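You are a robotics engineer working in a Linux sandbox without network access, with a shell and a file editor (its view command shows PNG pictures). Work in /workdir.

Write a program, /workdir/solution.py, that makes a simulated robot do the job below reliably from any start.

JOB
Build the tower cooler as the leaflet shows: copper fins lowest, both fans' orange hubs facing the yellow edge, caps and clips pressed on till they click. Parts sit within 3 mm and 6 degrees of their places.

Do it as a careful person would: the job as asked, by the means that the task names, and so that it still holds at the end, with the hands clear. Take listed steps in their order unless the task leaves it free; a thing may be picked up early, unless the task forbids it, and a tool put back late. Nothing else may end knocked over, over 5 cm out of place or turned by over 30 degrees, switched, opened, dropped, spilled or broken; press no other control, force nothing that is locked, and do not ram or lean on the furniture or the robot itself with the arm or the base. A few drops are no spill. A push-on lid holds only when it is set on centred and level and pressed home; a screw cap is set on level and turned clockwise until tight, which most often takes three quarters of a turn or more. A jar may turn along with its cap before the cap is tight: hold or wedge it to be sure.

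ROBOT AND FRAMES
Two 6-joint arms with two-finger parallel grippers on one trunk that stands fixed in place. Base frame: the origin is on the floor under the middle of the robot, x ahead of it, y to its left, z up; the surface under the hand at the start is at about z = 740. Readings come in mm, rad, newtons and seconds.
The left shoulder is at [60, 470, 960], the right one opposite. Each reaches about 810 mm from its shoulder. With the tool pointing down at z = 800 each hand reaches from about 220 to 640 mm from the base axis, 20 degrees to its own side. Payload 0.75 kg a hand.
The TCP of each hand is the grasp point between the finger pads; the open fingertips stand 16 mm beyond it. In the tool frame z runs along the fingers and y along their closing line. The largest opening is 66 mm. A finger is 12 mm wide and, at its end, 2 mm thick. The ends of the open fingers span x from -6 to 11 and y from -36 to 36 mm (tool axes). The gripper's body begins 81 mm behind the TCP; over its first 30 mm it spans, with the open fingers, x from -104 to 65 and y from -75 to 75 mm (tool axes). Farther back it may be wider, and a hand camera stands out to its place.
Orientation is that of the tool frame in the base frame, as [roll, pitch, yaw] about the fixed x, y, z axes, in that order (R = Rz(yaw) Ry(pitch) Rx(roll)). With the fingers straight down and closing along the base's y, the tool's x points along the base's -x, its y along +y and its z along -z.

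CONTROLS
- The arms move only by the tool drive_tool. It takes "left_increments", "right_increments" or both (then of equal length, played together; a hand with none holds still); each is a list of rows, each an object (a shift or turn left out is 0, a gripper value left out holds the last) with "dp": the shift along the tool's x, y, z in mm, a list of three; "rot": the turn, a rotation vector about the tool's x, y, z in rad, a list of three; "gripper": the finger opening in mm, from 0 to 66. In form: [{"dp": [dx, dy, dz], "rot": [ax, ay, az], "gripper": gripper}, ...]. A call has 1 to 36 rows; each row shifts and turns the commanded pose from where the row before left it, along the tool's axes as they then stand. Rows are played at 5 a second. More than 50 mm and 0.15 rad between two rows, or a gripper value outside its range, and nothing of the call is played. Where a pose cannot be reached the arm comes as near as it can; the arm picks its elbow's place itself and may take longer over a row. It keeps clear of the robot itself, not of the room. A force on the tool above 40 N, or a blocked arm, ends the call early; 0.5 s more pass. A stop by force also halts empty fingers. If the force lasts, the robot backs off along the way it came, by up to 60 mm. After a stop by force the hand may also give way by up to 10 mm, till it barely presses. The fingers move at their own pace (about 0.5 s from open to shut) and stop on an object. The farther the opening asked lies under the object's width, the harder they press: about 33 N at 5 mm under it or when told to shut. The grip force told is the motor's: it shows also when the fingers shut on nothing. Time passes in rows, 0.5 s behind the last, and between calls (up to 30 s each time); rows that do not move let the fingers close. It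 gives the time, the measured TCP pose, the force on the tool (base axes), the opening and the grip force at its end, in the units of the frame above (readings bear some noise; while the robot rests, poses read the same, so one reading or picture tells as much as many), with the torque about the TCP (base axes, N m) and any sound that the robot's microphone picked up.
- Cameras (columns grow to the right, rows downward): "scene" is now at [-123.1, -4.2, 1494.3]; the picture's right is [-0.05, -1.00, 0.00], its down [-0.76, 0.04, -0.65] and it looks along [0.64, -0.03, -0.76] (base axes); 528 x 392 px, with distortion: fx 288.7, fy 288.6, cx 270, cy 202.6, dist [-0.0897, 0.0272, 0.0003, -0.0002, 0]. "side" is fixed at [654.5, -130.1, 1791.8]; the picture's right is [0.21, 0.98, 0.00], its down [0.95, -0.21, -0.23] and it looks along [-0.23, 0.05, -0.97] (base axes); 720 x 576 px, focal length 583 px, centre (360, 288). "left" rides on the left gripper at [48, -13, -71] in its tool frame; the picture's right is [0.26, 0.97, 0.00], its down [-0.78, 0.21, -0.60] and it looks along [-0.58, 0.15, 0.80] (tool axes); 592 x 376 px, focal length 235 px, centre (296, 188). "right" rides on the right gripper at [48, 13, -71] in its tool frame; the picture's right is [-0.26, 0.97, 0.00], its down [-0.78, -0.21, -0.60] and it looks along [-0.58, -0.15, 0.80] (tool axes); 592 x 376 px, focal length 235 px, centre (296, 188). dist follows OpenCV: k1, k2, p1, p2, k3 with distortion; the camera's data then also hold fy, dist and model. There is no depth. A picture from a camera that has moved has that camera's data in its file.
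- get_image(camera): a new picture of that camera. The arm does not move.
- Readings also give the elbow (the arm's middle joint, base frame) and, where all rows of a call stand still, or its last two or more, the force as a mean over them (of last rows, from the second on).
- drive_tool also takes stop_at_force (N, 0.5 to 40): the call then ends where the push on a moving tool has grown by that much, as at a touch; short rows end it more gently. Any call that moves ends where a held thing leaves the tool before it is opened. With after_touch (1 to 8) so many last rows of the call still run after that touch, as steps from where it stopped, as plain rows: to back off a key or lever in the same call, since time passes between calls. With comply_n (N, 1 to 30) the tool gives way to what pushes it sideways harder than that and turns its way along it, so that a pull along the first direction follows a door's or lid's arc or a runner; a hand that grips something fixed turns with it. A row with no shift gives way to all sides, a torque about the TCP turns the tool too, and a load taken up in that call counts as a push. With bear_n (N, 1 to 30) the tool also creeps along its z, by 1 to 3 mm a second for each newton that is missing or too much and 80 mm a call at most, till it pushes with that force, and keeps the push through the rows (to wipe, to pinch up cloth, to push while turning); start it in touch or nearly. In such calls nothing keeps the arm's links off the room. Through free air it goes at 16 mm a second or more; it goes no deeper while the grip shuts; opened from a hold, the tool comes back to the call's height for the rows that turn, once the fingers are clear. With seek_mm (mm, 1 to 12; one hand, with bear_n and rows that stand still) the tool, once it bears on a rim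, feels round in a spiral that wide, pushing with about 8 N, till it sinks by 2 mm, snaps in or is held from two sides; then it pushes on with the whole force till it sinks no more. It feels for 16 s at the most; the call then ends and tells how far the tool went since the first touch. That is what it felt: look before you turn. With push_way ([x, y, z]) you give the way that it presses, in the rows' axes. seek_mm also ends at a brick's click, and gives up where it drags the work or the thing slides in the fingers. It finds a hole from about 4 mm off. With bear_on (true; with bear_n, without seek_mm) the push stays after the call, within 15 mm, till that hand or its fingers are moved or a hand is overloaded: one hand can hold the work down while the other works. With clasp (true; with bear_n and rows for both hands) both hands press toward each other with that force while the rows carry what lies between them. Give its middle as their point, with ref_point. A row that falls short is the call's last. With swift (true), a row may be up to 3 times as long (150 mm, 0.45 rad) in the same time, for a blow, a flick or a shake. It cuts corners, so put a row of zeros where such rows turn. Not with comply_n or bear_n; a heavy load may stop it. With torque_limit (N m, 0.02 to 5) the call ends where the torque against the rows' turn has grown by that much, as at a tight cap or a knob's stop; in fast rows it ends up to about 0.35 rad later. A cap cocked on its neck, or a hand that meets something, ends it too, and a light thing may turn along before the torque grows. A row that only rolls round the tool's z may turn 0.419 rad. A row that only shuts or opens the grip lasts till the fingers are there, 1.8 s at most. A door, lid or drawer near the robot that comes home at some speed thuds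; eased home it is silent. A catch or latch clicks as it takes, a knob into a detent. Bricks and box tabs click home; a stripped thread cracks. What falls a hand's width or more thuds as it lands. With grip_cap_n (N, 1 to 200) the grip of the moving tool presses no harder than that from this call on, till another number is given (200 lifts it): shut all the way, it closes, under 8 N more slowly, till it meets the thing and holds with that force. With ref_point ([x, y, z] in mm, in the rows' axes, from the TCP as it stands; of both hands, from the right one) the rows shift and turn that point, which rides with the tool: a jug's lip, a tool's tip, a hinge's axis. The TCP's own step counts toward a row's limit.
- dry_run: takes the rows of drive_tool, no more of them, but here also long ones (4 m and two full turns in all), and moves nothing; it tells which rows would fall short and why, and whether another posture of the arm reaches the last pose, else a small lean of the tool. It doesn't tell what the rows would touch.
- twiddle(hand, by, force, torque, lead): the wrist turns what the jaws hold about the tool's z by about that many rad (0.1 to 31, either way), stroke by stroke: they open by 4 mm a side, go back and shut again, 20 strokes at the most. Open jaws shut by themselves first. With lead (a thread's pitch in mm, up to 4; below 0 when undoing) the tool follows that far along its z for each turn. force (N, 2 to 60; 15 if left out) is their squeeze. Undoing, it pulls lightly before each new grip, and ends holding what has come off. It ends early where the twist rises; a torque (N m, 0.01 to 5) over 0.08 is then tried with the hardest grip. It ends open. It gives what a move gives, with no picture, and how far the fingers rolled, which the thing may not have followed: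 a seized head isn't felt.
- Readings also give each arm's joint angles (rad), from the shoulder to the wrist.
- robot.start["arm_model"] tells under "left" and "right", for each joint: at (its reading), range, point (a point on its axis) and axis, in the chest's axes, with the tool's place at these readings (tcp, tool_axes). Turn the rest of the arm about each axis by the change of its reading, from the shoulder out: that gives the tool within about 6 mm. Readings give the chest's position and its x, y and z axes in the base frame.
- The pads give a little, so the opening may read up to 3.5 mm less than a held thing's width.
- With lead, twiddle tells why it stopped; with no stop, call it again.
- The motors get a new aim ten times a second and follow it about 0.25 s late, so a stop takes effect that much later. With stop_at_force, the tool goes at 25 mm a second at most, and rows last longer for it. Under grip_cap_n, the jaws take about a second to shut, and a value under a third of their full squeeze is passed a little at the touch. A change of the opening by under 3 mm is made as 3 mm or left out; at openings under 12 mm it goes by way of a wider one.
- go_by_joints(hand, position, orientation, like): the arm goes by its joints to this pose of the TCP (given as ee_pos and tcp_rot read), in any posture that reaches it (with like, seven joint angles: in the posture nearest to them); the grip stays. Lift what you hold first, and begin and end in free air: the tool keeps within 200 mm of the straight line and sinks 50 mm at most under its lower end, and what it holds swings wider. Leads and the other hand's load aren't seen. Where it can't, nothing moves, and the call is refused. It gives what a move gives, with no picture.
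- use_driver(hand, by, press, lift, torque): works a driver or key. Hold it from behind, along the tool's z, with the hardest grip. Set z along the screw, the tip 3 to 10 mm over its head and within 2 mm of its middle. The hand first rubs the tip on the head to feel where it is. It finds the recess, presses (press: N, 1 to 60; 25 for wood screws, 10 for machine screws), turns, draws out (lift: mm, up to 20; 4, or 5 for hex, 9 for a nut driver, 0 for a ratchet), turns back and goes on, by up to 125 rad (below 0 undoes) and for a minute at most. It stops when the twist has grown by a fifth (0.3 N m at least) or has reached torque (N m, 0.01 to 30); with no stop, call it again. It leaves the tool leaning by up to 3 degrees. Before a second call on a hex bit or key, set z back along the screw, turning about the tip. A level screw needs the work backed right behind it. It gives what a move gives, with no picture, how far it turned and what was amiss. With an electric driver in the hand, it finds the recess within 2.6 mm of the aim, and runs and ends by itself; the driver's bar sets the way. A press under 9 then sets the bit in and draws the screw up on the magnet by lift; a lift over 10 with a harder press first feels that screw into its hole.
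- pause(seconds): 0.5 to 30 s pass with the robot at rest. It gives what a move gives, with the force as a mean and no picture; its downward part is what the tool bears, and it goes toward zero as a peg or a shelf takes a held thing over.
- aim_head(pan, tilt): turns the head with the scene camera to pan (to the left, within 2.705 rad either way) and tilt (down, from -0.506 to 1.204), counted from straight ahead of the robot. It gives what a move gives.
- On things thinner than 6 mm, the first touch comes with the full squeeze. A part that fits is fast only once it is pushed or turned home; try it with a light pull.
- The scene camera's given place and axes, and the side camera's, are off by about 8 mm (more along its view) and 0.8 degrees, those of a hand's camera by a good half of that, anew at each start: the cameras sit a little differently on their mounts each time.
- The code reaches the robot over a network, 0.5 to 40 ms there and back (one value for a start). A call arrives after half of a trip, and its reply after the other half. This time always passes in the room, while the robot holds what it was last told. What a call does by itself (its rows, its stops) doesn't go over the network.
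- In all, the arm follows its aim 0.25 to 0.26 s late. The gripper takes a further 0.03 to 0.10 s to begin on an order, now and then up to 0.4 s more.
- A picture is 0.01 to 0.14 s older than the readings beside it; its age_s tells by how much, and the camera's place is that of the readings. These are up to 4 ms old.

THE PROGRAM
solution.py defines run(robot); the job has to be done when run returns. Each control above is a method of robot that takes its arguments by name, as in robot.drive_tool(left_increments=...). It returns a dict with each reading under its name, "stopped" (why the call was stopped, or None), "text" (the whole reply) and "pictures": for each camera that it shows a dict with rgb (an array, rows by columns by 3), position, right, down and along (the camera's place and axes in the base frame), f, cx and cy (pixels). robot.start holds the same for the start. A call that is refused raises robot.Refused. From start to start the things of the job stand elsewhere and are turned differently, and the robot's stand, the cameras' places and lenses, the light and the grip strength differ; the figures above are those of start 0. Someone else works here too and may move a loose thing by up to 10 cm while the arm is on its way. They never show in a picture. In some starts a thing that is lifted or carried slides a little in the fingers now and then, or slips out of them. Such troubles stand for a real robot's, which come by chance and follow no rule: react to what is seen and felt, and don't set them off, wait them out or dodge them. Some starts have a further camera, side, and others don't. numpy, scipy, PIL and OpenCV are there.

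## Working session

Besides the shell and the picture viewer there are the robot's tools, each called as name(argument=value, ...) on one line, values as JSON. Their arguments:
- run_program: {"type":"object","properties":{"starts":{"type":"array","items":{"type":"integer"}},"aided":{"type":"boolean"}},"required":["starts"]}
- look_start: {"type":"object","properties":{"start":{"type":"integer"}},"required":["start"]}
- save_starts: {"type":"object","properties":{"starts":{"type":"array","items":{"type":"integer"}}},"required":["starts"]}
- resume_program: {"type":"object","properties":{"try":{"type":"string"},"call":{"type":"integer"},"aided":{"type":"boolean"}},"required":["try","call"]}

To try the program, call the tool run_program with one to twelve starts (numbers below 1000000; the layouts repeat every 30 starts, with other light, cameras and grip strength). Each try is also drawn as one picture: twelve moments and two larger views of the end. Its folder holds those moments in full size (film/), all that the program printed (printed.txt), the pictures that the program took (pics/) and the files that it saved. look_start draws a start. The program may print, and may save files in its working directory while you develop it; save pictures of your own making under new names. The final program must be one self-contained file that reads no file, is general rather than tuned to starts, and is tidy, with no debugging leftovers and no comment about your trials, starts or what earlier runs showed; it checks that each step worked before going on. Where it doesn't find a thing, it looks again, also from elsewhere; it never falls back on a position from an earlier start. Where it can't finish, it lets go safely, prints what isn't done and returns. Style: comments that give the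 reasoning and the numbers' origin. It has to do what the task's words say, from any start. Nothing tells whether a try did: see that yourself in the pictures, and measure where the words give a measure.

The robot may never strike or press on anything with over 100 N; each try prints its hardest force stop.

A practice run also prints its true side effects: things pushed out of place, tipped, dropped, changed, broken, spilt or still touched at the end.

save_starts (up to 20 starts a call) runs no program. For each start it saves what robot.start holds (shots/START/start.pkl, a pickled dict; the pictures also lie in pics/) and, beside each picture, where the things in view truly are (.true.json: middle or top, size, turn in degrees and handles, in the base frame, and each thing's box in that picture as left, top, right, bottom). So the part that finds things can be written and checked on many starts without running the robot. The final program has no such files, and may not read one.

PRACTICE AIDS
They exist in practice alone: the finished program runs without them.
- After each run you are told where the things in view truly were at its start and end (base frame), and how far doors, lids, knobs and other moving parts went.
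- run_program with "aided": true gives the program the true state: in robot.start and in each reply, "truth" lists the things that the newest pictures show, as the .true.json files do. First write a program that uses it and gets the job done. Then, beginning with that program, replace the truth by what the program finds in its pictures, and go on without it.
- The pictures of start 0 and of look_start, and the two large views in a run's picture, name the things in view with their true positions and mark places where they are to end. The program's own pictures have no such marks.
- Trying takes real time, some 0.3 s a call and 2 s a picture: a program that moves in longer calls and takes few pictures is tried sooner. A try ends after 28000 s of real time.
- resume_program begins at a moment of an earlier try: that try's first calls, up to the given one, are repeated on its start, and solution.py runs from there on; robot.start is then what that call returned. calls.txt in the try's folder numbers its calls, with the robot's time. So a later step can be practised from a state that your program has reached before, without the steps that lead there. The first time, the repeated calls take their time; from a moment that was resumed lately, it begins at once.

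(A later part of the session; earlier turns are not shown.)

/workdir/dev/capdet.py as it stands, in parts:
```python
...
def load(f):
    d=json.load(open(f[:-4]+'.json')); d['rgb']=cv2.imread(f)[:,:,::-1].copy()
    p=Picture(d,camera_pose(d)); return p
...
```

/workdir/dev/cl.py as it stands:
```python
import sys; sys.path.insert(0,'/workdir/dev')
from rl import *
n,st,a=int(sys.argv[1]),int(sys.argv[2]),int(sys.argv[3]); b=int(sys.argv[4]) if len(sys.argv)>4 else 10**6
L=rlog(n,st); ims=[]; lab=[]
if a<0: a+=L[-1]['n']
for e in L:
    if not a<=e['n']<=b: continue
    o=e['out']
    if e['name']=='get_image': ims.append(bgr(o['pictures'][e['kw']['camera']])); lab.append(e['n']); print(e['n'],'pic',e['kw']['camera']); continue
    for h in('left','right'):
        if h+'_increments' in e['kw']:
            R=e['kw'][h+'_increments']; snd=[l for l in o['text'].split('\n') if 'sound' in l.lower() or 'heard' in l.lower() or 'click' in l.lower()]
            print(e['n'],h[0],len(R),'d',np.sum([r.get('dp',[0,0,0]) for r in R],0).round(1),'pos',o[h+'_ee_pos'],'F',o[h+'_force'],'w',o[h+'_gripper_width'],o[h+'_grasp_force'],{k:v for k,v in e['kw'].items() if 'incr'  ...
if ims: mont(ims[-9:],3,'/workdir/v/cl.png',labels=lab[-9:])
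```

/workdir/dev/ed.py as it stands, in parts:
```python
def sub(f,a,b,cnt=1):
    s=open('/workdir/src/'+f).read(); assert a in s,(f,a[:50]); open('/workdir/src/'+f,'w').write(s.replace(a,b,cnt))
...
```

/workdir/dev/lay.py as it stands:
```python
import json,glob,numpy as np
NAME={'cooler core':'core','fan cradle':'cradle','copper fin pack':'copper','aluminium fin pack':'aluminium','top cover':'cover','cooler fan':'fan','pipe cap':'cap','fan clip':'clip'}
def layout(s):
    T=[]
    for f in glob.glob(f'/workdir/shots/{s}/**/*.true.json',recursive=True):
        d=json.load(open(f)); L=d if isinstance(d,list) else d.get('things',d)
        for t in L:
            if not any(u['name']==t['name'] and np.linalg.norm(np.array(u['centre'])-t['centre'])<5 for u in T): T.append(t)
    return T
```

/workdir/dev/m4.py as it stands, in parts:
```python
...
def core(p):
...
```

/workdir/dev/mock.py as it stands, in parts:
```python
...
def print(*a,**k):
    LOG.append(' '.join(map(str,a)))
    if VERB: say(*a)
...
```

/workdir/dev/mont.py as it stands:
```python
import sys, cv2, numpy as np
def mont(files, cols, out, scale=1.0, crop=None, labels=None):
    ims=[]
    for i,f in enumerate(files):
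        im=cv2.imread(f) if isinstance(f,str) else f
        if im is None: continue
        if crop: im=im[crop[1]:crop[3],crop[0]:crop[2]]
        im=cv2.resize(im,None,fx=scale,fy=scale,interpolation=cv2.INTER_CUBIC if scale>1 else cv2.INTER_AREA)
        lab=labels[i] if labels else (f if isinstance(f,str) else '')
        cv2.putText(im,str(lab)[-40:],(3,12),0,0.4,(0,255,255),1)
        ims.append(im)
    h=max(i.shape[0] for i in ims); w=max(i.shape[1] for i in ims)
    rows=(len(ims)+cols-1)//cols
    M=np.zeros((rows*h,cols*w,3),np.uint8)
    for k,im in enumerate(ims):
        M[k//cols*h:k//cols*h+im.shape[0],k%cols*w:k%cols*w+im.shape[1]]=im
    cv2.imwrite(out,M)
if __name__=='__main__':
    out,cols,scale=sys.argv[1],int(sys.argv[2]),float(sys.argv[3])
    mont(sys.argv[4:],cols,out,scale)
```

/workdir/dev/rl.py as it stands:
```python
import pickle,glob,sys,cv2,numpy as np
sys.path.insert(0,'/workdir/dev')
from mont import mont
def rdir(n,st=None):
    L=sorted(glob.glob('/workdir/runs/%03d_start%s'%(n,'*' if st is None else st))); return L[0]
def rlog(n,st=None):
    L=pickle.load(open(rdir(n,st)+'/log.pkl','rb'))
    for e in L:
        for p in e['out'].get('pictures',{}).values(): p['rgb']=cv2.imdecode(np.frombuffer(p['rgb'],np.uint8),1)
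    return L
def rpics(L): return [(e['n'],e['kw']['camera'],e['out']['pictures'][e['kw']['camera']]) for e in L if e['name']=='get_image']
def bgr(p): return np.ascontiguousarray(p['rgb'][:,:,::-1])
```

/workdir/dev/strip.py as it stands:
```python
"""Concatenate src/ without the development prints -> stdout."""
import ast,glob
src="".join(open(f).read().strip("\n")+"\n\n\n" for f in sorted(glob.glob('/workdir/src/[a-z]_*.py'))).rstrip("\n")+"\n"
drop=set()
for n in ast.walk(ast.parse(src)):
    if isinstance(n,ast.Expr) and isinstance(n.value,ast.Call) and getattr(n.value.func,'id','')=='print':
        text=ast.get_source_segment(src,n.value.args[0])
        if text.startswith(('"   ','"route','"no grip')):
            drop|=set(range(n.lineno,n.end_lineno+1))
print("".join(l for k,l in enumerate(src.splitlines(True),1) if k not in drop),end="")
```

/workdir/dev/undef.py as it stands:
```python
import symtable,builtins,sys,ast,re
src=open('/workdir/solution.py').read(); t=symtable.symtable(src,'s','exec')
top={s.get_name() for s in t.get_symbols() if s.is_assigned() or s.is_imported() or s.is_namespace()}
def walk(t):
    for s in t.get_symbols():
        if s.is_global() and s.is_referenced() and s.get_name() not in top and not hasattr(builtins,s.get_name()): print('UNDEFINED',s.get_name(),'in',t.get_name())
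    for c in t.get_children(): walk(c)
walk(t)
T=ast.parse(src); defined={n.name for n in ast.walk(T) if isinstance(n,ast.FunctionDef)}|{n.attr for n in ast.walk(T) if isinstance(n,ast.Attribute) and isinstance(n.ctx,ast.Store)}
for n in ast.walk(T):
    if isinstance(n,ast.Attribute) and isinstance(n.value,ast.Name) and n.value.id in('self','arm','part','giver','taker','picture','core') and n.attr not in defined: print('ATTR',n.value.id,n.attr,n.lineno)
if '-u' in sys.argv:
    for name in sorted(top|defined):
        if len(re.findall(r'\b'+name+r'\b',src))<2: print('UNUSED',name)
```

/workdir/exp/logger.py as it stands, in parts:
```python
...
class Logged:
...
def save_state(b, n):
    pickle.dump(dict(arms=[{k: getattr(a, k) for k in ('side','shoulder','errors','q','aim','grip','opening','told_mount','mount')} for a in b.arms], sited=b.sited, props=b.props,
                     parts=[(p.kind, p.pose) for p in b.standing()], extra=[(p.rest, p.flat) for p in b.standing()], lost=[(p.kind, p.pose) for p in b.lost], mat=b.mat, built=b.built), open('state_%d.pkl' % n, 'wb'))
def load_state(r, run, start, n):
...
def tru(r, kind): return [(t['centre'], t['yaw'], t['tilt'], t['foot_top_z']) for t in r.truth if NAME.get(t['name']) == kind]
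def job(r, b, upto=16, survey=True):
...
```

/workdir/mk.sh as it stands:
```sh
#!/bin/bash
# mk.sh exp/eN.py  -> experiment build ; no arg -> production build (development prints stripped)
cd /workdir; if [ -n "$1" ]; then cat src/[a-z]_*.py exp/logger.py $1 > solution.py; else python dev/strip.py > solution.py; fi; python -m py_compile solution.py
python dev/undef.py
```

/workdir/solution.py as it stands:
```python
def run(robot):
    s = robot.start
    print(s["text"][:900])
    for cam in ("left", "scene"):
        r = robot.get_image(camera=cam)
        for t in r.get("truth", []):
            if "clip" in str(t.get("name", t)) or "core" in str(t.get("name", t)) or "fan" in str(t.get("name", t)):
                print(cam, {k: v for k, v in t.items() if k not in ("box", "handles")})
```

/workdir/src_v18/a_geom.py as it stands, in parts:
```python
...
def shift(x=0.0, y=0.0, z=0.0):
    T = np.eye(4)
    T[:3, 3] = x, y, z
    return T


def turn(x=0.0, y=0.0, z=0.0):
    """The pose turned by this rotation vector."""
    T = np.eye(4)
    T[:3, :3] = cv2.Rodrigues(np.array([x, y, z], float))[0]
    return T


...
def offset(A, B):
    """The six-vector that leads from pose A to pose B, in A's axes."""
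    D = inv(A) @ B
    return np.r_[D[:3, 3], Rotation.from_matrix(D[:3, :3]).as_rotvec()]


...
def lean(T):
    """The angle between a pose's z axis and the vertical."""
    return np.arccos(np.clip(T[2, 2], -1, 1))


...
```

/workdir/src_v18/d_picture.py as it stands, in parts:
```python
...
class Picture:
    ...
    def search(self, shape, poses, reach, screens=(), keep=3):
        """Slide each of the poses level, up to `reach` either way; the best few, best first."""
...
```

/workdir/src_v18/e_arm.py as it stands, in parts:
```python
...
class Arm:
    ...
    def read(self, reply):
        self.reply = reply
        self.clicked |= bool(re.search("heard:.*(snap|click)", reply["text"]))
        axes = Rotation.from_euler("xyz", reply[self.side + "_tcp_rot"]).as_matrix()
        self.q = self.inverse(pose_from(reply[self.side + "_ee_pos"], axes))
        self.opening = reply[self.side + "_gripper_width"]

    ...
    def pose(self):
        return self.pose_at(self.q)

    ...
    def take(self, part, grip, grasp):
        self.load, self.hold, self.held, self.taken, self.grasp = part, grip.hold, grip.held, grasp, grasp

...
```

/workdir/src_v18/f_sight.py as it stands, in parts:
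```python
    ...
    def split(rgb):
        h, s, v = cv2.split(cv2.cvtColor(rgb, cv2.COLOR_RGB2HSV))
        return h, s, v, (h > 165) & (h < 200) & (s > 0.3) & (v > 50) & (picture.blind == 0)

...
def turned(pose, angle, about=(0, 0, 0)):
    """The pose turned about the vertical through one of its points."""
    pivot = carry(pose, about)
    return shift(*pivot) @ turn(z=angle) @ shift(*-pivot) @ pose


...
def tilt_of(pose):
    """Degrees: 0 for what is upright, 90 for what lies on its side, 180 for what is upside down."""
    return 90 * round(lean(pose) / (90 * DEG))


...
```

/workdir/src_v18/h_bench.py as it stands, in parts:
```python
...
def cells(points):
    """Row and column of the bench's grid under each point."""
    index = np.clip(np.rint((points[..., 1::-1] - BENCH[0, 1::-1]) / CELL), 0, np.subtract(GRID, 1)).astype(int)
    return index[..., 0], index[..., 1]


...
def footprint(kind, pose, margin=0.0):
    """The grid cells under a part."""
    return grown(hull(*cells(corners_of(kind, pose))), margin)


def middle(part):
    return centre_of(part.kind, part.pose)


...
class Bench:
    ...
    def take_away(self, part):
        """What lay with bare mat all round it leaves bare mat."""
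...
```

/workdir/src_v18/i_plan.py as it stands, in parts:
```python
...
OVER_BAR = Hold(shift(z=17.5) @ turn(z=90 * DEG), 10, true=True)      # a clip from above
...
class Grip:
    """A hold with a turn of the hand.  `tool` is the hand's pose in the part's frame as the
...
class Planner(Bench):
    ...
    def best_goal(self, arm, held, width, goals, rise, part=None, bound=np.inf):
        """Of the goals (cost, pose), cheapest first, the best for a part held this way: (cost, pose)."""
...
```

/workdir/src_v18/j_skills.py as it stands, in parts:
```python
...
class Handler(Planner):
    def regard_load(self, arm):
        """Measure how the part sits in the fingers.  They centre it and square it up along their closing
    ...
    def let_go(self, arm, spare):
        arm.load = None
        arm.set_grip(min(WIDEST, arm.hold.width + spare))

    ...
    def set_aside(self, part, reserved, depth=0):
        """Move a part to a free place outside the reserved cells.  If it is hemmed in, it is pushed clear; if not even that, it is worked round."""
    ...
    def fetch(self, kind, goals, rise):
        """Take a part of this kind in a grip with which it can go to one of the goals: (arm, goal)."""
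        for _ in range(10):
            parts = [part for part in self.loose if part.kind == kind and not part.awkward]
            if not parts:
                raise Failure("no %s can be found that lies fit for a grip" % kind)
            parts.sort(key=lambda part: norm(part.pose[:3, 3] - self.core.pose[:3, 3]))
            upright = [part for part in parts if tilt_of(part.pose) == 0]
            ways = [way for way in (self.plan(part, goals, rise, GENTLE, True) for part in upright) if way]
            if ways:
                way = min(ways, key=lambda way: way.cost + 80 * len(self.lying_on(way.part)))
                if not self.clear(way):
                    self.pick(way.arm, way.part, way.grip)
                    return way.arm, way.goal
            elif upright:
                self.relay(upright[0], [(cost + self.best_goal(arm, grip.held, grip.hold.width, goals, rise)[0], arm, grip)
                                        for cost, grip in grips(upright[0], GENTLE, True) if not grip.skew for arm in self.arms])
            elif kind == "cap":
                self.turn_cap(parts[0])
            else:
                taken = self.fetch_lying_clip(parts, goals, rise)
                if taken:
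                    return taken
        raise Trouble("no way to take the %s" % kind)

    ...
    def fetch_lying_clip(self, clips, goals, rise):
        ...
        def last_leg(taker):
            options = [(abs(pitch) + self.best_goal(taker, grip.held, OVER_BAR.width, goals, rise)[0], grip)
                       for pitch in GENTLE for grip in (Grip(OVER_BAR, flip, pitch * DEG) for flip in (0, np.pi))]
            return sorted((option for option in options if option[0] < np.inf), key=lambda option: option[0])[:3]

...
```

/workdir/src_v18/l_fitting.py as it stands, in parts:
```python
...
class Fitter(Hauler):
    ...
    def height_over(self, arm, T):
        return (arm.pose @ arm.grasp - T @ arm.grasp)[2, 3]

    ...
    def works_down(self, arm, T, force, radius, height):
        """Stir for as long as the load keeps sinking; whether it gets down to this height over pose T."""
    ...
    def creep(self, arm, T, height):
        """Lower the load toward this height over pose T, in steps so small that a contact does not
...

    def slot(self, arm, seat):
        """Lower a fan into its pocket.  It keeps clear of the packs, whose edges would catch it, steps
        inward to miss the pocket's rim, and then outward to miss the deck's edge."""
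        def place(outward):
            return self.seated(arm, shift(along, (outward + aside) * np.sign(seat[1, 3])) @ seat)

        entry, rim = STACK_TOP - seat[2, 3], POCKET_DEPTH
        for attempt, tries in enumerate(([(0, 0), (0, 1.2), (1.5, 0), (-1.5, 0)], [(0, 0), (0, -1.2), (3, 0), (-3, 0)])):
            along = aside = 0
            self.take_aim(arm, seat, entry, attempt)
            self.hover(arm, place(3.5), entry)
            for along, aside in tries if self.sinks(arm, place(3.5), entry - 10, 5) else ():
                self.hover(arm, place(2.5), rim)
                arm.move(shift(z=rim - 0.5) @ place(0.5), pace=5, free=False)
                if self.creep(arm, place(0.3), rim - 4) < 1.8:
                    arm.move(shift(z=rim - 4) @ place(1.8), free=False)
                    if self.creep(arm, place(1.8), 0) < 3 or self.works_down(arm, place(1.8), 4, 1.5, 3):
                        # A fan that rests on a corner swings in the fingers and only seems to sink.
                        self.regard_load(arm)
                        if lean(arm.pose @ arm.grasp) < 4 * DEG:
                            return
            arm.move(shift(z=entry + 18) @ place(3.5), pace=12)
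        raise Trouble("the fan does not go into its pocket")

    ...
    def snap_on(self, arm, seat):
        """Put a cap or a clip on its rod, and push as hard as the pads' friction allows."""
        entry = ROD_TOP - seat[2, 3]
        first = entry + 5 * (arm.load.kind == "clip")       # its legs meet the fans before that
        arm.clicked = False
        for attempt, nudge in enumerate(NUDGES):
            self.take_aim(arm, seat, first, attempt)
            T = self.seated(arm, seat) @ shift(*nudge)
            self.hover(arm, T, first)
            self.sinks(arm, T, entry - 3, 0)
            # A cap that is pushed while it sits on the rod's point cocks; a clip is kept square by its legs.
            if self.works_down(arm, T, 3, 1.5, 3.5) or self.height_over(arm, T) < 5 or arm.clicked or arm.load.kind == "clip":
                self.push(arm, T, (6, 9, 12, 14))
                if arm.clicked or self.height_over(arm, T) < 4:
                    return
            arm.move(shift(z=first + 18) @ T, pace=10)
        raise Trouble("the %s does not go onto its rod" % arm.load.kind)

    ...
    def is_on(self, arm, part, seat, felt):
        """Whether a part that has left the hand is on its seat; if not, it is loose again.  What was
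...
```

```bash
cd /workdir && sed -n 45,125p src/g_world.py | cut -c1-190 | grep -v "^ *print"; grep -h -A14 "STEP 1[45]" runs/08[1246]_*/debug.txt | head -0; python - <<'EOF'
import glob,re,collections
c=collections.Counter()
for f in sorted(glob.glob('/workdir/runs/0[678]*_start*/debug.txt')):
    t=open(f).read()
    for m in re.finditer(r'STEP (\d+) (clip|cap)(.*?)(?=STEP|\Z)',t,re.S):
        b=m.group(3); P=[l for l in b.split('\n') if re.search(r'\s+push \d',l)]
        k=next((i for i,l in enumerate(P) if l.strip().endswith('True')),None)
        c[m.group(2),('stir/sink' if not P else 'none' if k is None else 'hand' if k<4 else 'press')]+=1
print(sorted(c.items()))
EOF
```

```text
class Stay:
    """A part's time in one place, with the sightings of it there."""

    def __init__(self, kind, pose, sightings=()):
        self.kind, self.pose, self.sightings = kind, pose, list(sightings)
        self.rest = shift(z=TABLE + 3) if kind == "cap" else RESTS[kind][0]     # a pose with its height and tilt
        self.flat = kind not in ("cap", "clip")     # whether those are sure, as it lies on the mat or on its pegs
        self.failed = []                            # the hand's poses, in its frame, that did not take it

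    def lay(self, pose, flat, rest=None):
        self.pose, self.rest, self.flat, self.failed = pose, pose if rest is None else rest, flat, []

    def resting(self):
        """The pose, put back to the known height and tilt; one picture tells those too poorly."""
        pose = self.pose @ turn(*np.cross(self.rest[2, :3], self.pose[2, :3]))
        return shift(z=self.rest[2, 3] - pose[2, 3]) @ pose

    @property
    def evidence(self):
        return sum(s.share - 0.55 for s in self.sightings)

    @property
    def hub(self):
        return sum(s.hub for s in self.sightings)

    @property
    def doubtful(self):
        """It takes two or three sightings to be sure of a part, and a sight of a fan's face."""
        return self.evidence < 0.6 or (self.kind == "fan" and abs(self.hub) < 0.3 and not self.awkward)

    @property
    def sunken(self):
        """Whether it would reach deeper into the bench than a picture errs."""
        return corners_of(self.kind, self.pose)[:, 2].min() < TABLE - 7

    @property
    def awkward(self):
        """Whether it lies so that no grip suits it."""
        return self.kind != "cap" and (lean(self.pose) > 120 * DEG if self.kind == "clip" else lean(self.pose) > 40 * DEG)

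    def settle(self):
        """Round the pose off to the way that the part must be lying."""
        if self.hub < 0:
            self.pose = self.pose @ HALF_TURN
        above = self.pose[2, 3] - TABLE
        if self.kind == "cap" and above < 12.5:       # on the mat, or on something 8 mm thick
            self.pose = level(self.pose, TABLE + 8 * (above > 3.8))
        elif self.kind != "cap" and not self.flat:
            if self.kind == "fan":      # it is the same on each of its edges
                self.pose = max((self.pose @ FAN_FACE @ turn(z=k * np.pi / 2) @ inv(FAN_FACE) for k in range(4)), key=lambda pose: pose[2, 2])
            rests = [on_mat(self.kind, tilt_of(self.pose))] + [lie.rest for lie in lies_of(self.kind) if self.kind != "clip"]
            rests = [rest for rest in rests if (np.abs(self.pose[2] - rest[2]) < (0.05, 0.04, 0.12, 3.5)).all()]
            self.lay(self.pose, bool(rests), *rests[:1])
            self.pose = self.resting()

    def rest_error(self):
        """How far the pose is from lying as expected, in deviations, and the derivative."""
        up = self.pose[2, :3]
        tilt = 0.003 if self.flat or self.kind == "cap" else 0.07 if self.kind == "clip" else 0.3
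        spread = np.array([tilt, tilt, tilt, 1.0 if self.flat else 10.0])
        J = np.zeros((4, 6))
        J[:3, 3:], J[3, :3] = np.cross(np.eye(3), up), up
        return (self.pose[2] - self.rest[2]) / spread, J / spread[:, None]


def adjust(arms, stays, rounds=4):
    """Least squares over the stays' poses and the errors of both arms or none; outliers fade out."""
    size = 15 * len(arms) + 6 * len(stays)
    for _ in range(rounds):
        H, g = np.zeros((size, size)), np.zeros(size)
        for k, arm in enumerate(arms):
            own = np.arange(15 * k, 15 * k + 15)
            H[own, own] += ERROR_SPREAD ** -2
            g[own] += arm.errors / ERROR_SPREAD ** 2
        for k, stay in enumerate(stays):
            own = 15 * len(arms) + np.arange(6 * k, 6 * k + 6)
            miss, J = stay.rest_error()
            H[np.ix_(own, own)] += J.T @ J + 1e-6 * np.eye(6)
            g[own] += J.T @ miss
            for s in stay.sightings:
                s.turn_like(stay.pose)
[(('cap', 'hand'), 564), (('cap', 'stir/sink'), 2), (('clip', 'hand'), 222), (('clip', 'none'), 2), (('clip', 'press'), 53), (('clip', 'stir/sink'), 1)]
```

```bash
cd /workdir && cat > exp/e91.py <<'EOF'
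def run(robot):
    r = Logged(robot); b = load_state(r, 86, 343, 740); r.n = 669
    for arm in b.arms:
        arm.read(robot.start); arm.aim = arm.q - sag(arm.q); arm.grip = arm.opening
    arm = b.arms[0]; arm.grip = 0
    b.core.pose = shift(1.5, -5, 0) @ turned(b.core.pose, -1 * DEG)
    part = [p for p in b.loose if p.kind == 'clip'][0]; b.take_away(part)
    kind, seat = STEPS[15]
    grip = min((Grip(OVER_BAR, f, 0) for f in (0,)), key=lambda g: 0)
    seat = min((seat @ turn(z=a * DEG) for a in (0, 180)), key=lambda s: norm(offset(b.core.pose @ s, arm.pose @ grip.held)[3:]))
    arm.take(part, grip, grip.held)
    print('  held', offset(b.core.pose @ seat, arm.pose @ arm.grasp) * (1, 1, 1, 57, 57, 57))
    try:
        b.regard_load(arm); print('lean', lean(arm.pose @ arm.grasp) / DEG)
    except Trouble as e: print('trouble', e)
    part.pose = b.core.pose @ seat; b.lost.append(part); b.let_go(arm, 8)
    on = b.is_on(arm, part, seat, True); b.lost.remove(part)
    print('on', on, middle(part), lean(part.pose) / DEG, tru(r, 'clip'))
    save_state(b, r.n)
    job(r, b, 16, survey=False)
EOF
./mk.sh exp/e91.py
```

```text
(no output)
```

resume_program(try="085_start343", call=670, aided=true)

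```text
start 343: the program ran to its end; ended at 1043 s after 26 calls; force stops 0; side effects: none; picture: runs/089_start343/film.png
truly, at the start (base frame, mm): cooler core middle [434.0, 51.0, 796.0], turned -81.0 degrees; fan cradle middle [575.0, 3.0, 751.0], turned 1.0 degrees; copper fin pack middle [382.0, 219.0, 759.0], turned -91.0 degrees; copper fin pack middle [458.0, 326.0, 759.0], turned -91.0 degrees; aluminium fin pack middle [308.0, 328.0, 759.0], turned -91.0 degrees; aluminium fin pack middle [457.0, 218.0, 759.0], turned -91.0 degrees; aluminium fin pack middle [307.0, 220.0, 759.0], turned -91.0 degrees; aluminium fin pack middle [383.0, 327.0, 759.0], turned -91.0 degrees; top cover middle [278.0, 108.0, 744.0], turned -169.0 degrees; cooler fan middle [461.0, -95.0, 780.0], turned 57.0 degrees; cooler fan middle [584.0, -325.0, 780.0], turned 76.0 degrees; pipe cap middle [254.0, -264.0, 746.0], turned -22.0 degrees; pipe cap middle [286.0, -262.0, 746.0], turned -131.0 degrees; pipe cap middle [326.0, 51.0, 746.0], turned -102.0 degrees; pipe cap middle [352.0, -295.0, 754.0], turned -93.0 degrees; fan clip middle [335.0, -104.0, 746.0], turned 154.0 degrees
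truly, at the end (base frame, mm): cooler core middle [331.0, 8.0, 796.0], turned -85.0 degrees; fan cradle middle [330.0, 8.0, 779.0], turned -85.0 degrees; top cover middle [330.0, 8.0, 839.0], turned 95.0 degrees; cooler fan middle [365.0, 11.0, 817.0], turned -85.0 degrees; cooler fan middle [295.0, 5.0, 817.0], turned -85.0 degrees; pipe cap middle [320.0, -10.0, 850.0], turned -2.0 degrees; pipe cap middle [341.0, 26.0, 850.0], turned -111.0 degrees; pipe cap middle [344.0, -7.0, 850.0], turned -144.0 degrees; pipe cap middle [317.0, 24.0, 850.0], turned -57.0 degrees; fan clip middle [332.0, -16.0, 862.0], turned -91.0 degrees; fan clip middle [327.0, 42.0, 856.0], turned -84.0 degrees; supply hood middle [360.0, -495.0, 766.0], turned -90.0 degrees; supply heat sink middle [340.0, -665.0, 750.0], turned -90.0 degrees; air guide middle [455.0, -496.0, 747.0], turned -90.0 degrees; supply fan middle [340.0, -730.0, 760.0], turned -90.0 degrees; folded blue t-shirt middle [455.0, 728.0, 788.0], turned -90.0 degrees
670 lean 9.655120950437766
688 on False [335.19 -18.87 866.72] 91.09664068228419 [([332.0, -16.0, 862.0], -91.0, 90, [856
688 FAIL the clip's place on the tower is out of reach
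695 built 15 cpu 0
```

```bash
cd /workdir && cut -c1-170 runs/089_start343/debug.txt | head -40; cat dev/d0.py | head -30; ls runs/089_start343 | tr '\n' ' '; cat dev/mock.py | cut -c1-170 | head -90
```

```text
 669   held [-1.27 -2.49  2.29  0.53  0.34 -0.3 ]
 670    load clip 0.62 111 [-0.85  0.11  0.83  0.19  0.11  2.16]
 670    LOAD clip 0.76 91 [-0.13 -0.25  3.9   9.05  0.08  0.28]
 670 lean 9.655120950437766
 673    measure core 0.65 378 [-0.5   0.07  0.32  0.12  0.09  0.13] [0.   0.14 0.67]
 673    over_seat clip 0.41 125 0 [ 0.22  0.    0.79 -0.32  3.22 -0.07]
 676    measure core 0.55 404 [ 0.36  0.34  0.04 -0.35 -0.09  0.08] [0.   0.57 0.75]
 676    over_seat clip 0.38 162 0 [ 0.04  0.13  1.1   0.57 -0.01 -0.13]
 678    measure core 0.62 535 [ 0.39 -0.25  1.14 -0.08 -0.01 -0.19] [0.   0.14 0.5 ]
 678    over_seat clip 0.47 198 0 [ 0.95 -0.37  0.7  -0.42  3.92 -0.54]
 681    measure core 0.53 343 [-1.2  -0.25 -1.85  0.19  0.11  0.02] [0.08 0.43 0.42]
 681    over_seat clip 0.27 179 0 [-0.36 -0.38  0.14 -0.47  0.02  1.49]
 688    examine clip [335.19 -18.87 866.72] 91 [[(0.89, False), (0.87, True), (0.69, False), (0.77, False), (0.91, False)], [(0.89, True), (0.77, False), (0.75, False), (
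 688 on False [335.19 -18.87 866.72] 91.09664068228419 [([332.0, -16.0, 862.0], -91.0, 90, [856.0, 868.0]), ([327.0, 42.0, 856.0], -84.0, 0, [844.0, 868.0])]
 688   STEP 15 clip
 688 FAIL the clip's place on the tower is out of reach
 695 built 15 cpu 0
import sys,pickle,time,glob; sys.path.insert(0,'/workdir/dev')
from rl import *
from lay import *
for f in sorted(glob.glob('/workdir/src/[a-z]_*.py')): exec(compile(open(f).read(),f,'exec'))
np.set_printoptions(precision=2,suppress=True,linewidth=200)
def tT(t): return shift(t['centre'][0],t['centre'][1],t['foot_top_z'][0])@turn(z=t['yaw']*DEG)
def draw(pic,sh,T,im=None,z=2,col=(0,255,0),screens=()):
    if im is None: im=cv2.resize(np.ascontiguousarray(pic.rgb[:,:,::-1]),None,fx=z,fy=z,interpolation=cv2.INTER_CUBIC)
    e=pic.edges_of(sh,T,screens)
    for u in pic.project(carry(T,e[:,:3])): cv2.circle(im,tuple(((u+.5)*z-.5).round().astype(int)),1 if z>1 else 0,col,-1)
    return im
class Fake:
    """replays a log for Arm construction and looks"""
    def __init__(s,L): s.L=L; s.i=0
    def nxt(s,name):
        while s.L[s.i]['name']!=name: s.i+=1
        s.i+=1; return s.L[s.i-1]['out']
    def pause(s,**k): return s.nxt('pause')
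    def get_image(s,**k): return s.nxt('get_image')
def survey(n,st):
    L=rlog(n,st); r=Fake(L); arms={h:Arm(r,h) for h in('left','right')}; pics=[]
    for i in range(r.i,len(L)):
        e=L[i]
        if e['name']=='get_image':
            a=arms[e['kw']['camera']]; r.i=i; p=a.look(); p.truth=e['out'].get('truth'); p.n=e['n']; pics.append(p)
        elif 'left_gripper_width' in e['out']:
            for a in arms.values(): a.opening=e['out'][a.side+'_gripper_width']
    return arms,pics
calls.txt debug.txt film film.png log.pkl pics printed.txt solution.py state_688.pkl """planner-only Monte Carlo: mock.py MODE seed0 n   (MODE core|part|none); one part is displaced when first reached for"""
import sys,os,glob,time,pickle,traceback,builtins
os.chdir('/tmp')
SRC=os.environ.get('SRC','src')
for f in sorted(glob.glob('/workdir/%s/[a-y]_*.py'%SRC))+['/workdir/exp/logger.py']: exec(compile(open(f).read(),f,'exec'))
say=builtins.print; LOG=[]
VERB=os.environ.get('V')
def print(*a,**k):
    LOG.append(' '.join(map(str,a)))
    if VERB: say(*a)
firsts={}
for run in (63,65,66,68,69,70):
    for d in glob.glob('/workdir/runs/%03d_start*'%run):
        st=int(d.split('start')[-1]); ns=[int(f.split('_')[-1][:-4]) for f in glob.glob(d+'/state_*.pkl')]
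        if ns: firsts.setdefault(st%30,[]).append((run,st,min(ns)))
Base=Builder
class Builder(Base):
    victim=None; acts=0
    def disturb(s,part):
        if part is not s.victim: return
        s.victim=None; room=s.room([part])
        if s.mode=='prop':
            keep=s.props; s.props=NOWHERE; mat=s.mat; s.mat=s.mat|keep; room=s.room([part]); s.mat=mat; s.props=keep
            gy,gx=np.gradient(s.leeway); rest=on_mat(part.kind,90 if part.kind=='clip' or part.kind=='cap' and s.rng.random()<.6 else 0); pts=ground_points(part.kind,rest
            for _ in range(30000):
                xy=np.array([s.rng.uniform(290,600),s.rng.uniform(-400,250),0]); c=cells(xy)
                if not 0<s.leeway[c]<70 or not s.mat[c] or min(norm((xy-a.shoulder)[:2]) for a in s.arms)>660: continue
                yaw=np.arctan2(gy[c],gx[c])+s.rng.integers(4)*np.pi/2+s.rng.normal(0,.05) if s.rng.random()<.7 else s.rng.uniform(0,7)
                M=shift(*xy)@turn(z=yaw); Q=carry(M,pts)+TABLE*UP
                if 0<s.leeway_of(Q)<5 and room[cells(Q)].min()>4:
                    lost=s.lose(part); part.lay(M@rest,part.kind not in('cap','clip')); s.moved='%s->%.0f,%.0f gap %.0f'%(part.kind,*xy[:2],s.leeway_of(Q)); print('MOVED'
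            return
        for _ in range(300):
            d,a=s.rng.uniform(30,100),s.rng.uniform(0,7)
            P=shift(d*np.cos(a),d*np.sin(a))@turned(part.pose,s.rng.uniform(-15,15)*DEG)
            if part.kind in PACKS or (part.kind!='core' and s.lying_on(part)): return
            if room[footprint(part.kind,P)].min()>=s.rng.choice([2,6,12]):
                if part is s.core: s.mat|=footprint('core',part.pose,12)&~s.props
                lost=s.lose(part); part.pose=shift(z=TABLE-corners_of(part.kind,P)[:,2].min())@P; part.rest=part.pose
                s.mat&=~footprint(part.kind,P); s.moved='%s->%.0f,%.0f'%(part.kind,*P[:2,3]); print('MOVED',s.moved); raise lost
    def count(s):
        s.acts+=1
        if s.acts>120: raise Failure('too many acts')
    def pick(s,arm,part,grip):
        s.disturb(part); s.count()
        class Done(Exception): pass
        def rf(arm,part,grip):
            part.failed.append(grip.tool)
            if s.leeway_of(carry(part.pose@grip.tool,finger_points(grip.opening)))<0.5: raise s.missed(part,'met something beside')
            part.failed.pop(); raise Done
        s.reach_for=rf
        with contextlib.suppress(Done): Base.pick(s,arm,part,grip)
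        print('pick',part.kind,middle(part).round(),arm.side,round(grip.pitch/DEG)); arm.take(part,grip,grip.held); s.take_away(part)
    def put(s,arm,goal):
        part=arm.load; arm.load=None; print('put',part.kind,goal[:2,3].round()); part.lay(goal,True,on_mat(part.kind,tilt_of(goal)))
        if part.kind=='cap': part.pose=cap_at((*middle(part)[:2],TABLE+6),tilt_of(goal),heading(goal,1)-np.pi/2)
        s.loose.append(part)
    def haul(s,arm,grip,place,way):
        core=s.core; s.disturb(core); s.count(); s.stuck.clear(); s.mat|=footprint('core',core.pose,12)&~s.props
        d=min((place-core.pose[:3,3])@way,PULL)*s.rng.uniform(0.7,1.05)
        P=pushed('core',core.pose,carry(core.pose,grip.hold.frame[:3,3]),d*way)
        core.pose=shift(*s.rng.normal(0,2,2))@turned(P,s.rng.normal(0,2)*DEG); core.rest=core.pose; print('haul',arm.side,core.pose[:2,3].round())
    def push_along(s,way):
        s.count(); print('push',way.part.kind,middle(way.part).round(),centre_of(way.part.kind,way.goal).round()); s.take_away(way.part); way.part.pose=way.goal; way.part
    def hand_over(s,giver,pose,grip): s.other(giver).take(giver.load,grip,grip.held); giver.load=None
    def view(s,*a,**k): return 1
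    def measure(s,*a,**k): return True
    def find_again(s,part,everywhere=True):
        if sum(norm(middle(part)-o)<12 for o in s.dead_ends)>1: return False
        s.loose+=[part]*(part is not s.core); return True
    def withdraw(s): pass
    def fit_part(s,kind,seat):
        turns={"fan":(0,),"cap":range(0,360,15)}.get(kind,(0,180))
        arm,goal=s.fetch(kind,[(0,s.core.pose@seat@turn(z=a*DEG)) for a in turns],ROD_TOP-seat[2,3]+22)
        arm.load=None; s.add_to_tower(kind,inv(s.core.pose)@goal); print('ON',kind)
def scenario(mode,seed):
    rng=np.random.default_rng(seed); lay=seed%30; run,st,n=firsts[lay][rng.integers(len(firsts[lay]))]
    b=load_state(None,run,st,n); b.rng=rng; b.mode=mode; b.moved=''; b.sited=False
    if b.lost: b.lost=[]; return None,None
    if mode=='core': b.victim=b.core
    if mode=='part': c=[p for p in b.loose if p.kind not in PACKS]; b.victim=c[rng.integers(len(c))]
    if mode=='prop': b.victim=b.loose[rng.integers(len(b.loose))]
    return b,(run,st)
if __name__=='__main__':
    mode,s0,n=sys.argv[1],int(sys.argv[2]),int(sys.argv[3])
    for seed in ([s0+k for k in range(n)] if len(sys.argv)<5 else map(int,sys.argv[4].split(','))):
        b,src=scenario(mode,seed); LOG.clear(); t=time.time()
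        if b is None: continue
        try:
            for number,(kind,seat) in enumerate(STEPS): b.do_step(number,kind,seat)
```

```bash
cd /workdir && python - <<'EOF'
exec(open('/workdir/dev/ed.py').read())
sub('l_fitting.py','''                if arm.clicked or self.height_over(arm, T) < 4:
                    return
''','''                if arm.clicked or self.height_over(arm, T) < 4 and (arm.load.kind == "cap" or self.hangs_level(arm)):
                    return
''')
sub('l_fitting.py','''                    if self.creep(arm, place(1.8), 0) < 3 or self.works_down(arm, place(1.8), 4, 1.5, 3):
                        # A fan that rests on a corner swings in the fingers and only seems to sink.
                        self.regard_load(arm)
                        if lean(arm.pose @ arm.grasp) < 4 * DEG:
                            return
''','''                    if (self.creep(arm, place(1.8), 0) < 3 or self.works_down(arm, place(1.8), 4, 1.5, 3)) and self.hangs_level(arm):
                        return
''')
sub('l_fitting.py','''    def slot(self, arm, seat):
''','''    def hangs_level(self, arm):
        """A fan that rests on a corner, or a clip that rests on one leg, swings in the fingers and only seems to sink."""
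        self.regard_load(arm)
        print("   hangs", arm.load.kind, lean(arm.pose @ arm.grasp) / DEG)
        return lean(arm.pose @ arm.grasp) < 4 * DEG

    def slot(self, arm, seat):
''')
sub('j_skills.py','''            parts.sort(key=lambda part: norm(part.pose[:3, 3] - self.core.pose[:3, 3]))
            upright = [part for part in parts if tilt_of(part.pose) == 0]
''','''            # What has fallen onto the tower is in the way of all else, so it is taken first.
            fallen = [part for part in self.loose if footprint("core", self.core.pose)[cells(middle(part))] and part not in self.stuck]
            if fallen and fallen[0] not in parts:
                self.set_aside(fallen[0], NOWHERE)
                continue
            parts = fallen[:1] or sorted(parts, key=lambda part: norm(part.pose[:3, 3] - self.core.pose[:3, 3]))
            upright = [part for part in parts if tilt_of(part.pose) == 0]
''')
sub('j_skills.py','''[(cost + self.best_goal(arm, grip.held, grip.hold.width, goals, rise)[0], arm, grip)''','''[(cost + self.best_goal(arm, grip.held, grip.hold.width, goals, rise, upright[0])[0], arm, grip)''')
sub('j_skills.py','''self.best_goal(taker, grip.held, OVER_BAR.width, goals, rise)[0], grip)''','''self.best_goal(taker, grip.held, OVER_BAR.width, goals, rise, clips[0])[0], grip)''')
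EOF
sed -n 296,325p src/i_plan.py | cut -c1-200; sed -n 335,385p src/i_plan.py | cut -c1-200 | grep -v "^ *print"; grep -n "stuck" src/*.py | cut -c1-160; sed -n 90,100p dev/mock.py | cut -c1-200; ./mk.sh exp/e91.py
```

```text
        """The best push that knocks a part over the right way or off what it leans on, or None.
        Its grip is as with best_push."""
        points, room, ways = carry(part.pose, SHAPES[part.kind].edges[:, :3]), self.room([part]), []
        top, face = points[:, 2].max() - 7, part.pose[:3, {"fan": 1, "clip": 0}.get(part.kind, 2)]
        # Near its top is best, but there the tower may be in the way.
        for height, angle in itertools.product((top, min(top, middle(part)[2])), np.arange(0, 360, 30) * DEG):
            way, layer = np.array([np.cos(angle), np.sin(angle), 0]), points[np.abs(points[:, 2] - height) < 7]
            before, after = (np.array([self.tower.depth(carry(inv(self.core.pose), P)).max(), -self.leeway_of(P)]) for P in (points, points + 25 * way))
            if (after > np.maximum(before, 0) + 3).any():       # it would be jammed against the tower, or shift a prop
                continue
            stroke = 30 - ((layer - layer.mean(0)) @ way).min()
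            point = np.r_[layer.mean(0)[:2], height] + (30 - stroke) * way
            # A cradle has to fall onto its underside.
            falls = -face @ way if part.kind == "cradle" and face[2] > -0.5 else abs(face @ way)
            there = middle(part) + 60 * way
            cost = (4 * (top - height) - 200 * falls - 2 * min(room[cells(there)], 70) + 4 * max(self.brink - there[0], 0)
                    + min(norm((there - arm.shoulder)[:2]) for arm in self.arms) / 3)
            for arm, pitch, yaw in itertools.product(self.arms, np.array((0, 20, 35, 45, -25)) * DEG, (0, -1.3, 1.3)):
                T = pointing_down(np.arctan2(*(point - arm.shoulder)[1::-1]) + yaw, pitch) @ shift(*-TIP)
                start, end = shift(*point - 16 * way) @ T, shift(*point + stroke * way) @ T
                near = self.brushed(arm, part, start, end)
                if near is not None:
                    failures = sum(norm((T - start)[:3, 3]) < 20 for T in part.failed)
                    ways.append(Way(cost + 30 * abs(pitch) + 10 * abs(yaw) + 80 * (len(near) + failures), part, arm, (start, end),
                                    shift(*40 * way) @ part.pose, near))
        return min(ways, key=lambda way: way.cost, default=None)

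    # ---- room on the mat
    def room(self, but=(), reserved=NOWHERE):
        """For each cell, the distance to the nearest thing, if the parts in `but` were gone."""
        """All (cost, pose) at which a part can rest on bare mat; it is better with room around it, near by, and off the brink."""
        outline, room, found = ground_points(part.kind, rest), self.room(reserved=reserved), []
        places = lattice(np.arange(270, 620, 10), np.arange(-450, 300, 10), 0)
        drawbacks = norm(places[:, :2] - part.pose[:2, 3], axis=1) / 50 + np.maximum(self.brink - places[:, 0], 0) / 2
        for yaw in np.arange(0, 360, 20) * DEG:
            spare, pose = room[cells(places[:, None] + carry(turn(z=yaw), outline))].min(1), turn(z=yaw) @ rest
            costs = 2 * np.maximum(22 - spare, 0) + drawbacks
            found += [(cost, shift(*place) @ pose) for cost, place in zip(costs[spare >= 8], places[spare >= 8])]
        return found

    def handy_spots(self, part, rest, reserved=NOWHERE, arm=None):
        """The best of those spots that an upright hand (the right one, if none is named) reaches easily."""
        shoulder = (arm or self.arms[1]).shoulder[:2]
        spots = [(cost + max(norm(pose[:2, 3] - shoulder) - 500, 0) / 3, pose) for cost, pose in self.spots(part, rest, reserved)]
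        return sorted(spots, key=lambda spot: spot[0])[:900]

    def plan_relay(self, part, finals):
        """The cheapest way to set a part down where one of these (cost, arm, grip) can take it, or None.  At times only a few
        dozen spots suit both arms, so none is left out; they are tried in the order of what they cost at the least."""
        spots = self.spots(part, on_mat(part.kind, tilt_of(part.pose)))
        firsts = [(arm, *pick) for arm in self.arms for pick in self.picks(arm, part, limit=60)]
        if not (spots and firsts):
            return None
        costs, poses = map(np.array, zip(*spots))
        costs += np.maximum(norm(poses[:, :2, 3] - self.nearest_arm(middle(part)).shoulder[:2], axis=1) - 540, 0) / 5

        def strain(arm, tool):
            stretch = norm((poses @ tool @ (0, 0, -HAND, 1))[:, :3] - arm.shoulder, axis=1)
            return np.where(stretch < REACH - 6, np.maximum(stretch - REACH + 40, 0) / 2, np.inf)

        def onward(k):
            for j in np.argsort(taking[k])[:np.isfinite(taking[k]).sum()]:
                _, arm, grip = finals[j]
                T = poses[k] @ grip.tool
                if arm.reaches(T, 20) and self.in_the_way(T, grip.opening, part, 5) == []:
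                    return taking[k, j] + posture_cost(arm, T)
            return np.inf

        bringing = np.transpose([cost + strain(arm, inv(grip.held)) for arm, cost, grip, _ in firsts])
        taking = np.transpose([cost + strain(arm, grip.tool) for cost, arm, grip in finals])
        least, best, way = costs + bringing.min(1) + taking.min(1), np.inf, None
        for k in np.argsort(least):
            if least[k] + 12 >= best:       # two postures seldom cost less than that
                break
            totals = costs[k] + onward(k) + bringing[k]
            for j in np.argsort(totals)[:np.sum(totals < best)]:
                arm, _, grip, blockers = firsts[j]
                cost, goal = self.best_goal(arm, grip.held, grip.hold.width, [(totals[j], poses[k])], 25, part, best)
                if goal is not None:
                    best, way = cost, Way(cost, part, arm, grip, goal, blockers)
        return way
src/h_bench.py:70:        self.stuck = set()              # parts that can be neither lifted nor pushed, until something else has moved
src/h_bench.py:97:        self.stuck.clear()
src/i_plan.py:165:        fixed = {self.core, *under, *self.stuck}
src/j_skills.py:157:            self.stuck.add(part)
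src/j_skills.py:272:            fallen = [part for part in self.loose if footprint("core", self.core.pose)[cells(middle(part))] and part not in self.stuck]
src/k_site.py:37:        return [part for part in self.loose if part.kind not in PACKS and part not in self.stuck]
src/k_site.py:98:        self.stuck.clear()
src/k_site.py:143:                if can_work(arm, shift(*slide) @ T, 25) and None not in passed and self.stuck.isdisjoint(sum(passed, [])):
            for number,(kind,seat) in enumerate(STEPS): b.do_step(number,kind,seat)
            res='ok'
        except Failure as e: res='FAIL %s'%e
        except Exception as e: res='CRASH %r %s'%(e,traceback.format_exc()[-300:].replace('\n','|'))
        tr=[l[14:60] for l in LOG if l.startswith('Once more')]
        say(mode,seed,src,b.moved,'site %.0f,%.0f'%tuple(b.core.pose[:2,3]),'acts',b.acts,'pushes',sum(l.startswith('push') for l in LOG),'t%.0f'%(time.time()-t),res,dict(collections.Counter(t for t i
```

resume_program(try="085_start343", call=670, aided=true)

```text
start 343: the program ran to its end; ended at 1175 s after 110 calls; force stops 0; side effects: none; picture: runs/090_start343/film.png
truly, at the start (base frame, mm): cooler core middle [434.0, 51.0, 796.0], turned -81.0 degrees; fan cradle middle [575.0, 3.0, 751.0], turned 1.0 degrees; copper fin pack middle [382.0, 219.0, 759.0], turned -91.0 degrees; copper fin pack middle [458.0, 326.0, 759.0], turned -91.0 degrees; aluminium fin pack middle [308.0, 328.0, 759.0], turned -91.0 degrees; aluminium fin pack middle [457.0, 218.0, 759.0], turned -91.0 degrees; aluminium fin pack middle [307.0, 220.0, 759.0], turned -91.0 degrees; aluminium fin pack middle [383.0, 327.0, 759.0], turned -91.0 degrees; top cover middle [278.0, 108.0, 744.0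], turned -169.0 degrees; cooler fan middle [461.0, -95.0, 780.0], turned 57.0 degrees; cooler fan middle [584.0, -325.0, 780.0], turned 76.0 degrees; pipe cap middle [254.0, -264.0, 746.0], turned -22.0 degrees; pipe cap middle [286.0, -262.0, 746.0], turned -131.0 degrees; pipe cap middle [326.0, 51.0, 746.0], turned -102.0 degrees; pipe cap middle [352.0, -295.0, 754.0], turned -93.0 degrees; fan clip middle [335.0, -104.0, 746.0], turned 154.0 degrees
truly, at the end (base frame, mm): cooler core middle [331.0, 8.0, 796.0], turned -85.0 degrees; fan cradle middle [330.0, 8.0, 779.0], turned -85.0 degrees; top cover middle [330.0, 8.0, 839.0], turned 95.0 degrees; cooler fan middle [365.0, 11.0, 817.0], turned -85.0 degrees; cooler fan middle [296.0, 5.0, 817.0], turned -85.0 degrees; pipe cap middle [320.0, -10.0, 850.0], turned -2.0 degrees; pipe cap middle [341.0, 26.0, 850.0], turned -111.0 degrees; pipe cap middle [344.0, -7.0, 850.0], turned -144.0 degrees; pipe cap middle [317.0, 24.0, 850.0], turned -57.0 degrees; fan clip middle [334.0, -26.0, 856.0], turned -87.0 degrees; fan clip middle [327.0, 42.0, 856.0], turned -84.0 degrees; supply hood middle [360.0, -495.0, 766.0], turned -90.0 degrees; supply heat sink middle [340.0, -665.0, 750.0], turned -90.0 degrees; air guide middle [455.0, -496.0, 747.0], turned -90.0 degrees; supply fan middle [340.0, -730.0, 760.0], turned -90.0 degrees; folded blue t-shirt middle [455.0, 728.0, 788.0], turned -90.0 degrees
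670 lean 0.8624905729538929
694 on False [335.56 -20.85 862.12] 38.02442635657827 [([332.0, -18.0, 862.0], -80.0, 41, [846
703 Once more, as the fingers met something beside the clip.
717 Once more, as the left arm cannot reach a pose.
779 built 16 cpu 10
```

```bash
cd /workdir && cut -c1-150 runs/090_start343/debug.txt | head -70 | grep -v "measure\|examine"; python dev/cl.py 90 343 670 670 >/dev/null; python - <<'EOF'
import sys; sys.path.insert(0,'/workdir/dev')
from rl import *
ims=[]
for run in (89,90):
    L=rlog(run,343); e=[e for e in L if e['name']=='get_image'][0]; ims.append(cv2.resize(bgr(e['out']['pictures']['left']),None,fx=1.5,fy=1.5,interpolation=cv2.INTER_CUBIC))
    print([ (t['centre'],t['tilt'],t['foot_top_z']) for t in e['out']['truth'] if 'clip' in t['name']])
cv2.imwrite('/workdir/v/a.png',np.hstack(ims))
EOF
```

```text
 669   held [-1.27 -2.49  2.29  0.53  0.34 -0.3 ]
 670    load clip 0.64 111 [-0.84  0.12  0.87  0.22  0.1   2.13]
 670 lean 0.8624905729538929
 673    over_seat clip 0.26 245 0 [ 1.02 -0.08  1.68 -0.69  1.03 -0.81]
 676    over_seat clip 0.42 138 0 [ 0.83 -1.9  -2.56  0.1  -1.51 -0.4 ]
 678    over_seat clip 0.5 193 0 [ 1.09 -1.13 -0.23  0.1   3.65 -0.32]
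 681    over_seat clip 0.38 151 0 [-1.11 -1.85 -2.2  -0.09  0.5  -0.52]
 694 on False [335.56 -20.85 862.12] 38.02442635657827 [([332.0, -18.0, 862.0], -80.0, 41, [846.0, 879.0]), ([327.0, 42.0, 856.0], -84.0, 0, [844.0, 8
 694   STEP 15 clip
 703 Once more, as the fingers met something beside the clip.
 712    pick clip left pitch 0 skew 0 miss [0.47 0.67 0.08] width 8.9 10 32.0
 714    load clip 0.5 89 [-0.13  0.36 -0.04  0.05  0.2   0.33]
 714    LOAD clip 0.61 98 [ 0.41  2.31 -1.55  4.89 -0.06  0.54]
 714    LOAD clip 0.65 98 [ 0.04  3.4  -2.51 13.87  0.44 -1.43]
 717    load clip 0.66 100 [-0.04 -0.25 -0.36  0.02  0.44 -0.4 ]
 717 Once more, as the left arm cannot reach a pose.
 721    load clip 0.64 97 [-0.04  0.24 -0.08  0.05  0.07 -0.03]
 723    put miss [-0.45  0.09  2.01]
 735    pick clip left pitch -20 skew 0 miss [-0.62 -1.68 -0.61] width 8.9 10 32.1
 737    load clip 0.76 107 [-0.87 -0.33 -0.18  0.02  1.17 -0.13]
 740    load clip 0.74 106 [-0.04  0.24  0.23  0.05  0.02  0.22]
 747    hover h 2 miss [-0.15 -0.14  2.56]
 748    sinks to 5.0: 6.3 [ 2.04  0.58 -0.41  0.04 -0.14] False
 749    stir 6.3 -> 4.1 [-0.55  0.36] [0.2, 2.8, 2.5] False
 750    stir 4.1 -> 4.2 [-0.45  0.17] [-1.7, 3.1, 3.6] False
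 751    stir 4.2 -> 4.0 [-0.75 -0.21] [-0.5, 2.8, 3.4] False
 752    push 6 [-0.64 -0.2   3.97] [0.2, -3.0, 11.1] 8.8 False
 753    push 9 [-0.65 -0.11  4.06] [0.0, 0.3, 10.1] 8.8 False
 754    push 12 [-0.65 -0.11  3.96] [1.2, -3.1, 14.5] 8.8 False
 755    push 14 [-0.64 -0.08  3.97] [1.2, -2.1, 17.2] 8.8 False
 757    load clip 0.72 106 [ 0.44  0.06  0.21 -0.05 -1.04 -0.14]
 757    hangs clip 0.8024805832581885
 760    over_seat clip 0.84 194 0 [-0.91 -0.07  0.61 -1.1   2.08 -2.13]
 760    near [-0.91 -0.07  0.61 -1.1   2.08 -2.13]
 767    hover h 3 miss [0.26 0.05 4.12]
 769    push 6 [-0.98  1.52  2.27] [-1.6, 2.0, 6.9] 0.0 False
 770    push 10 [-1.17  1.03  1.89] [-0.3, 0.3, 11.8] 0.0 False
 771    heard: snap
 771    push 14 [-0.97  1.02  1.18] [1.1, -3.3, 14.9] 0.0 True
 779 built 16 cpu 10
[([330.0, -25.0, 863.0], 10, [842.0, 885.0]), ([327.0, 42.0, 856.0], 0, [844.0, 868.0])]
[([330.0, -25.0, 863.0], 10, [842.0, 885.0]), ([327.0, 42.0, 856.0], 0, [844.0, 868.0])]
```

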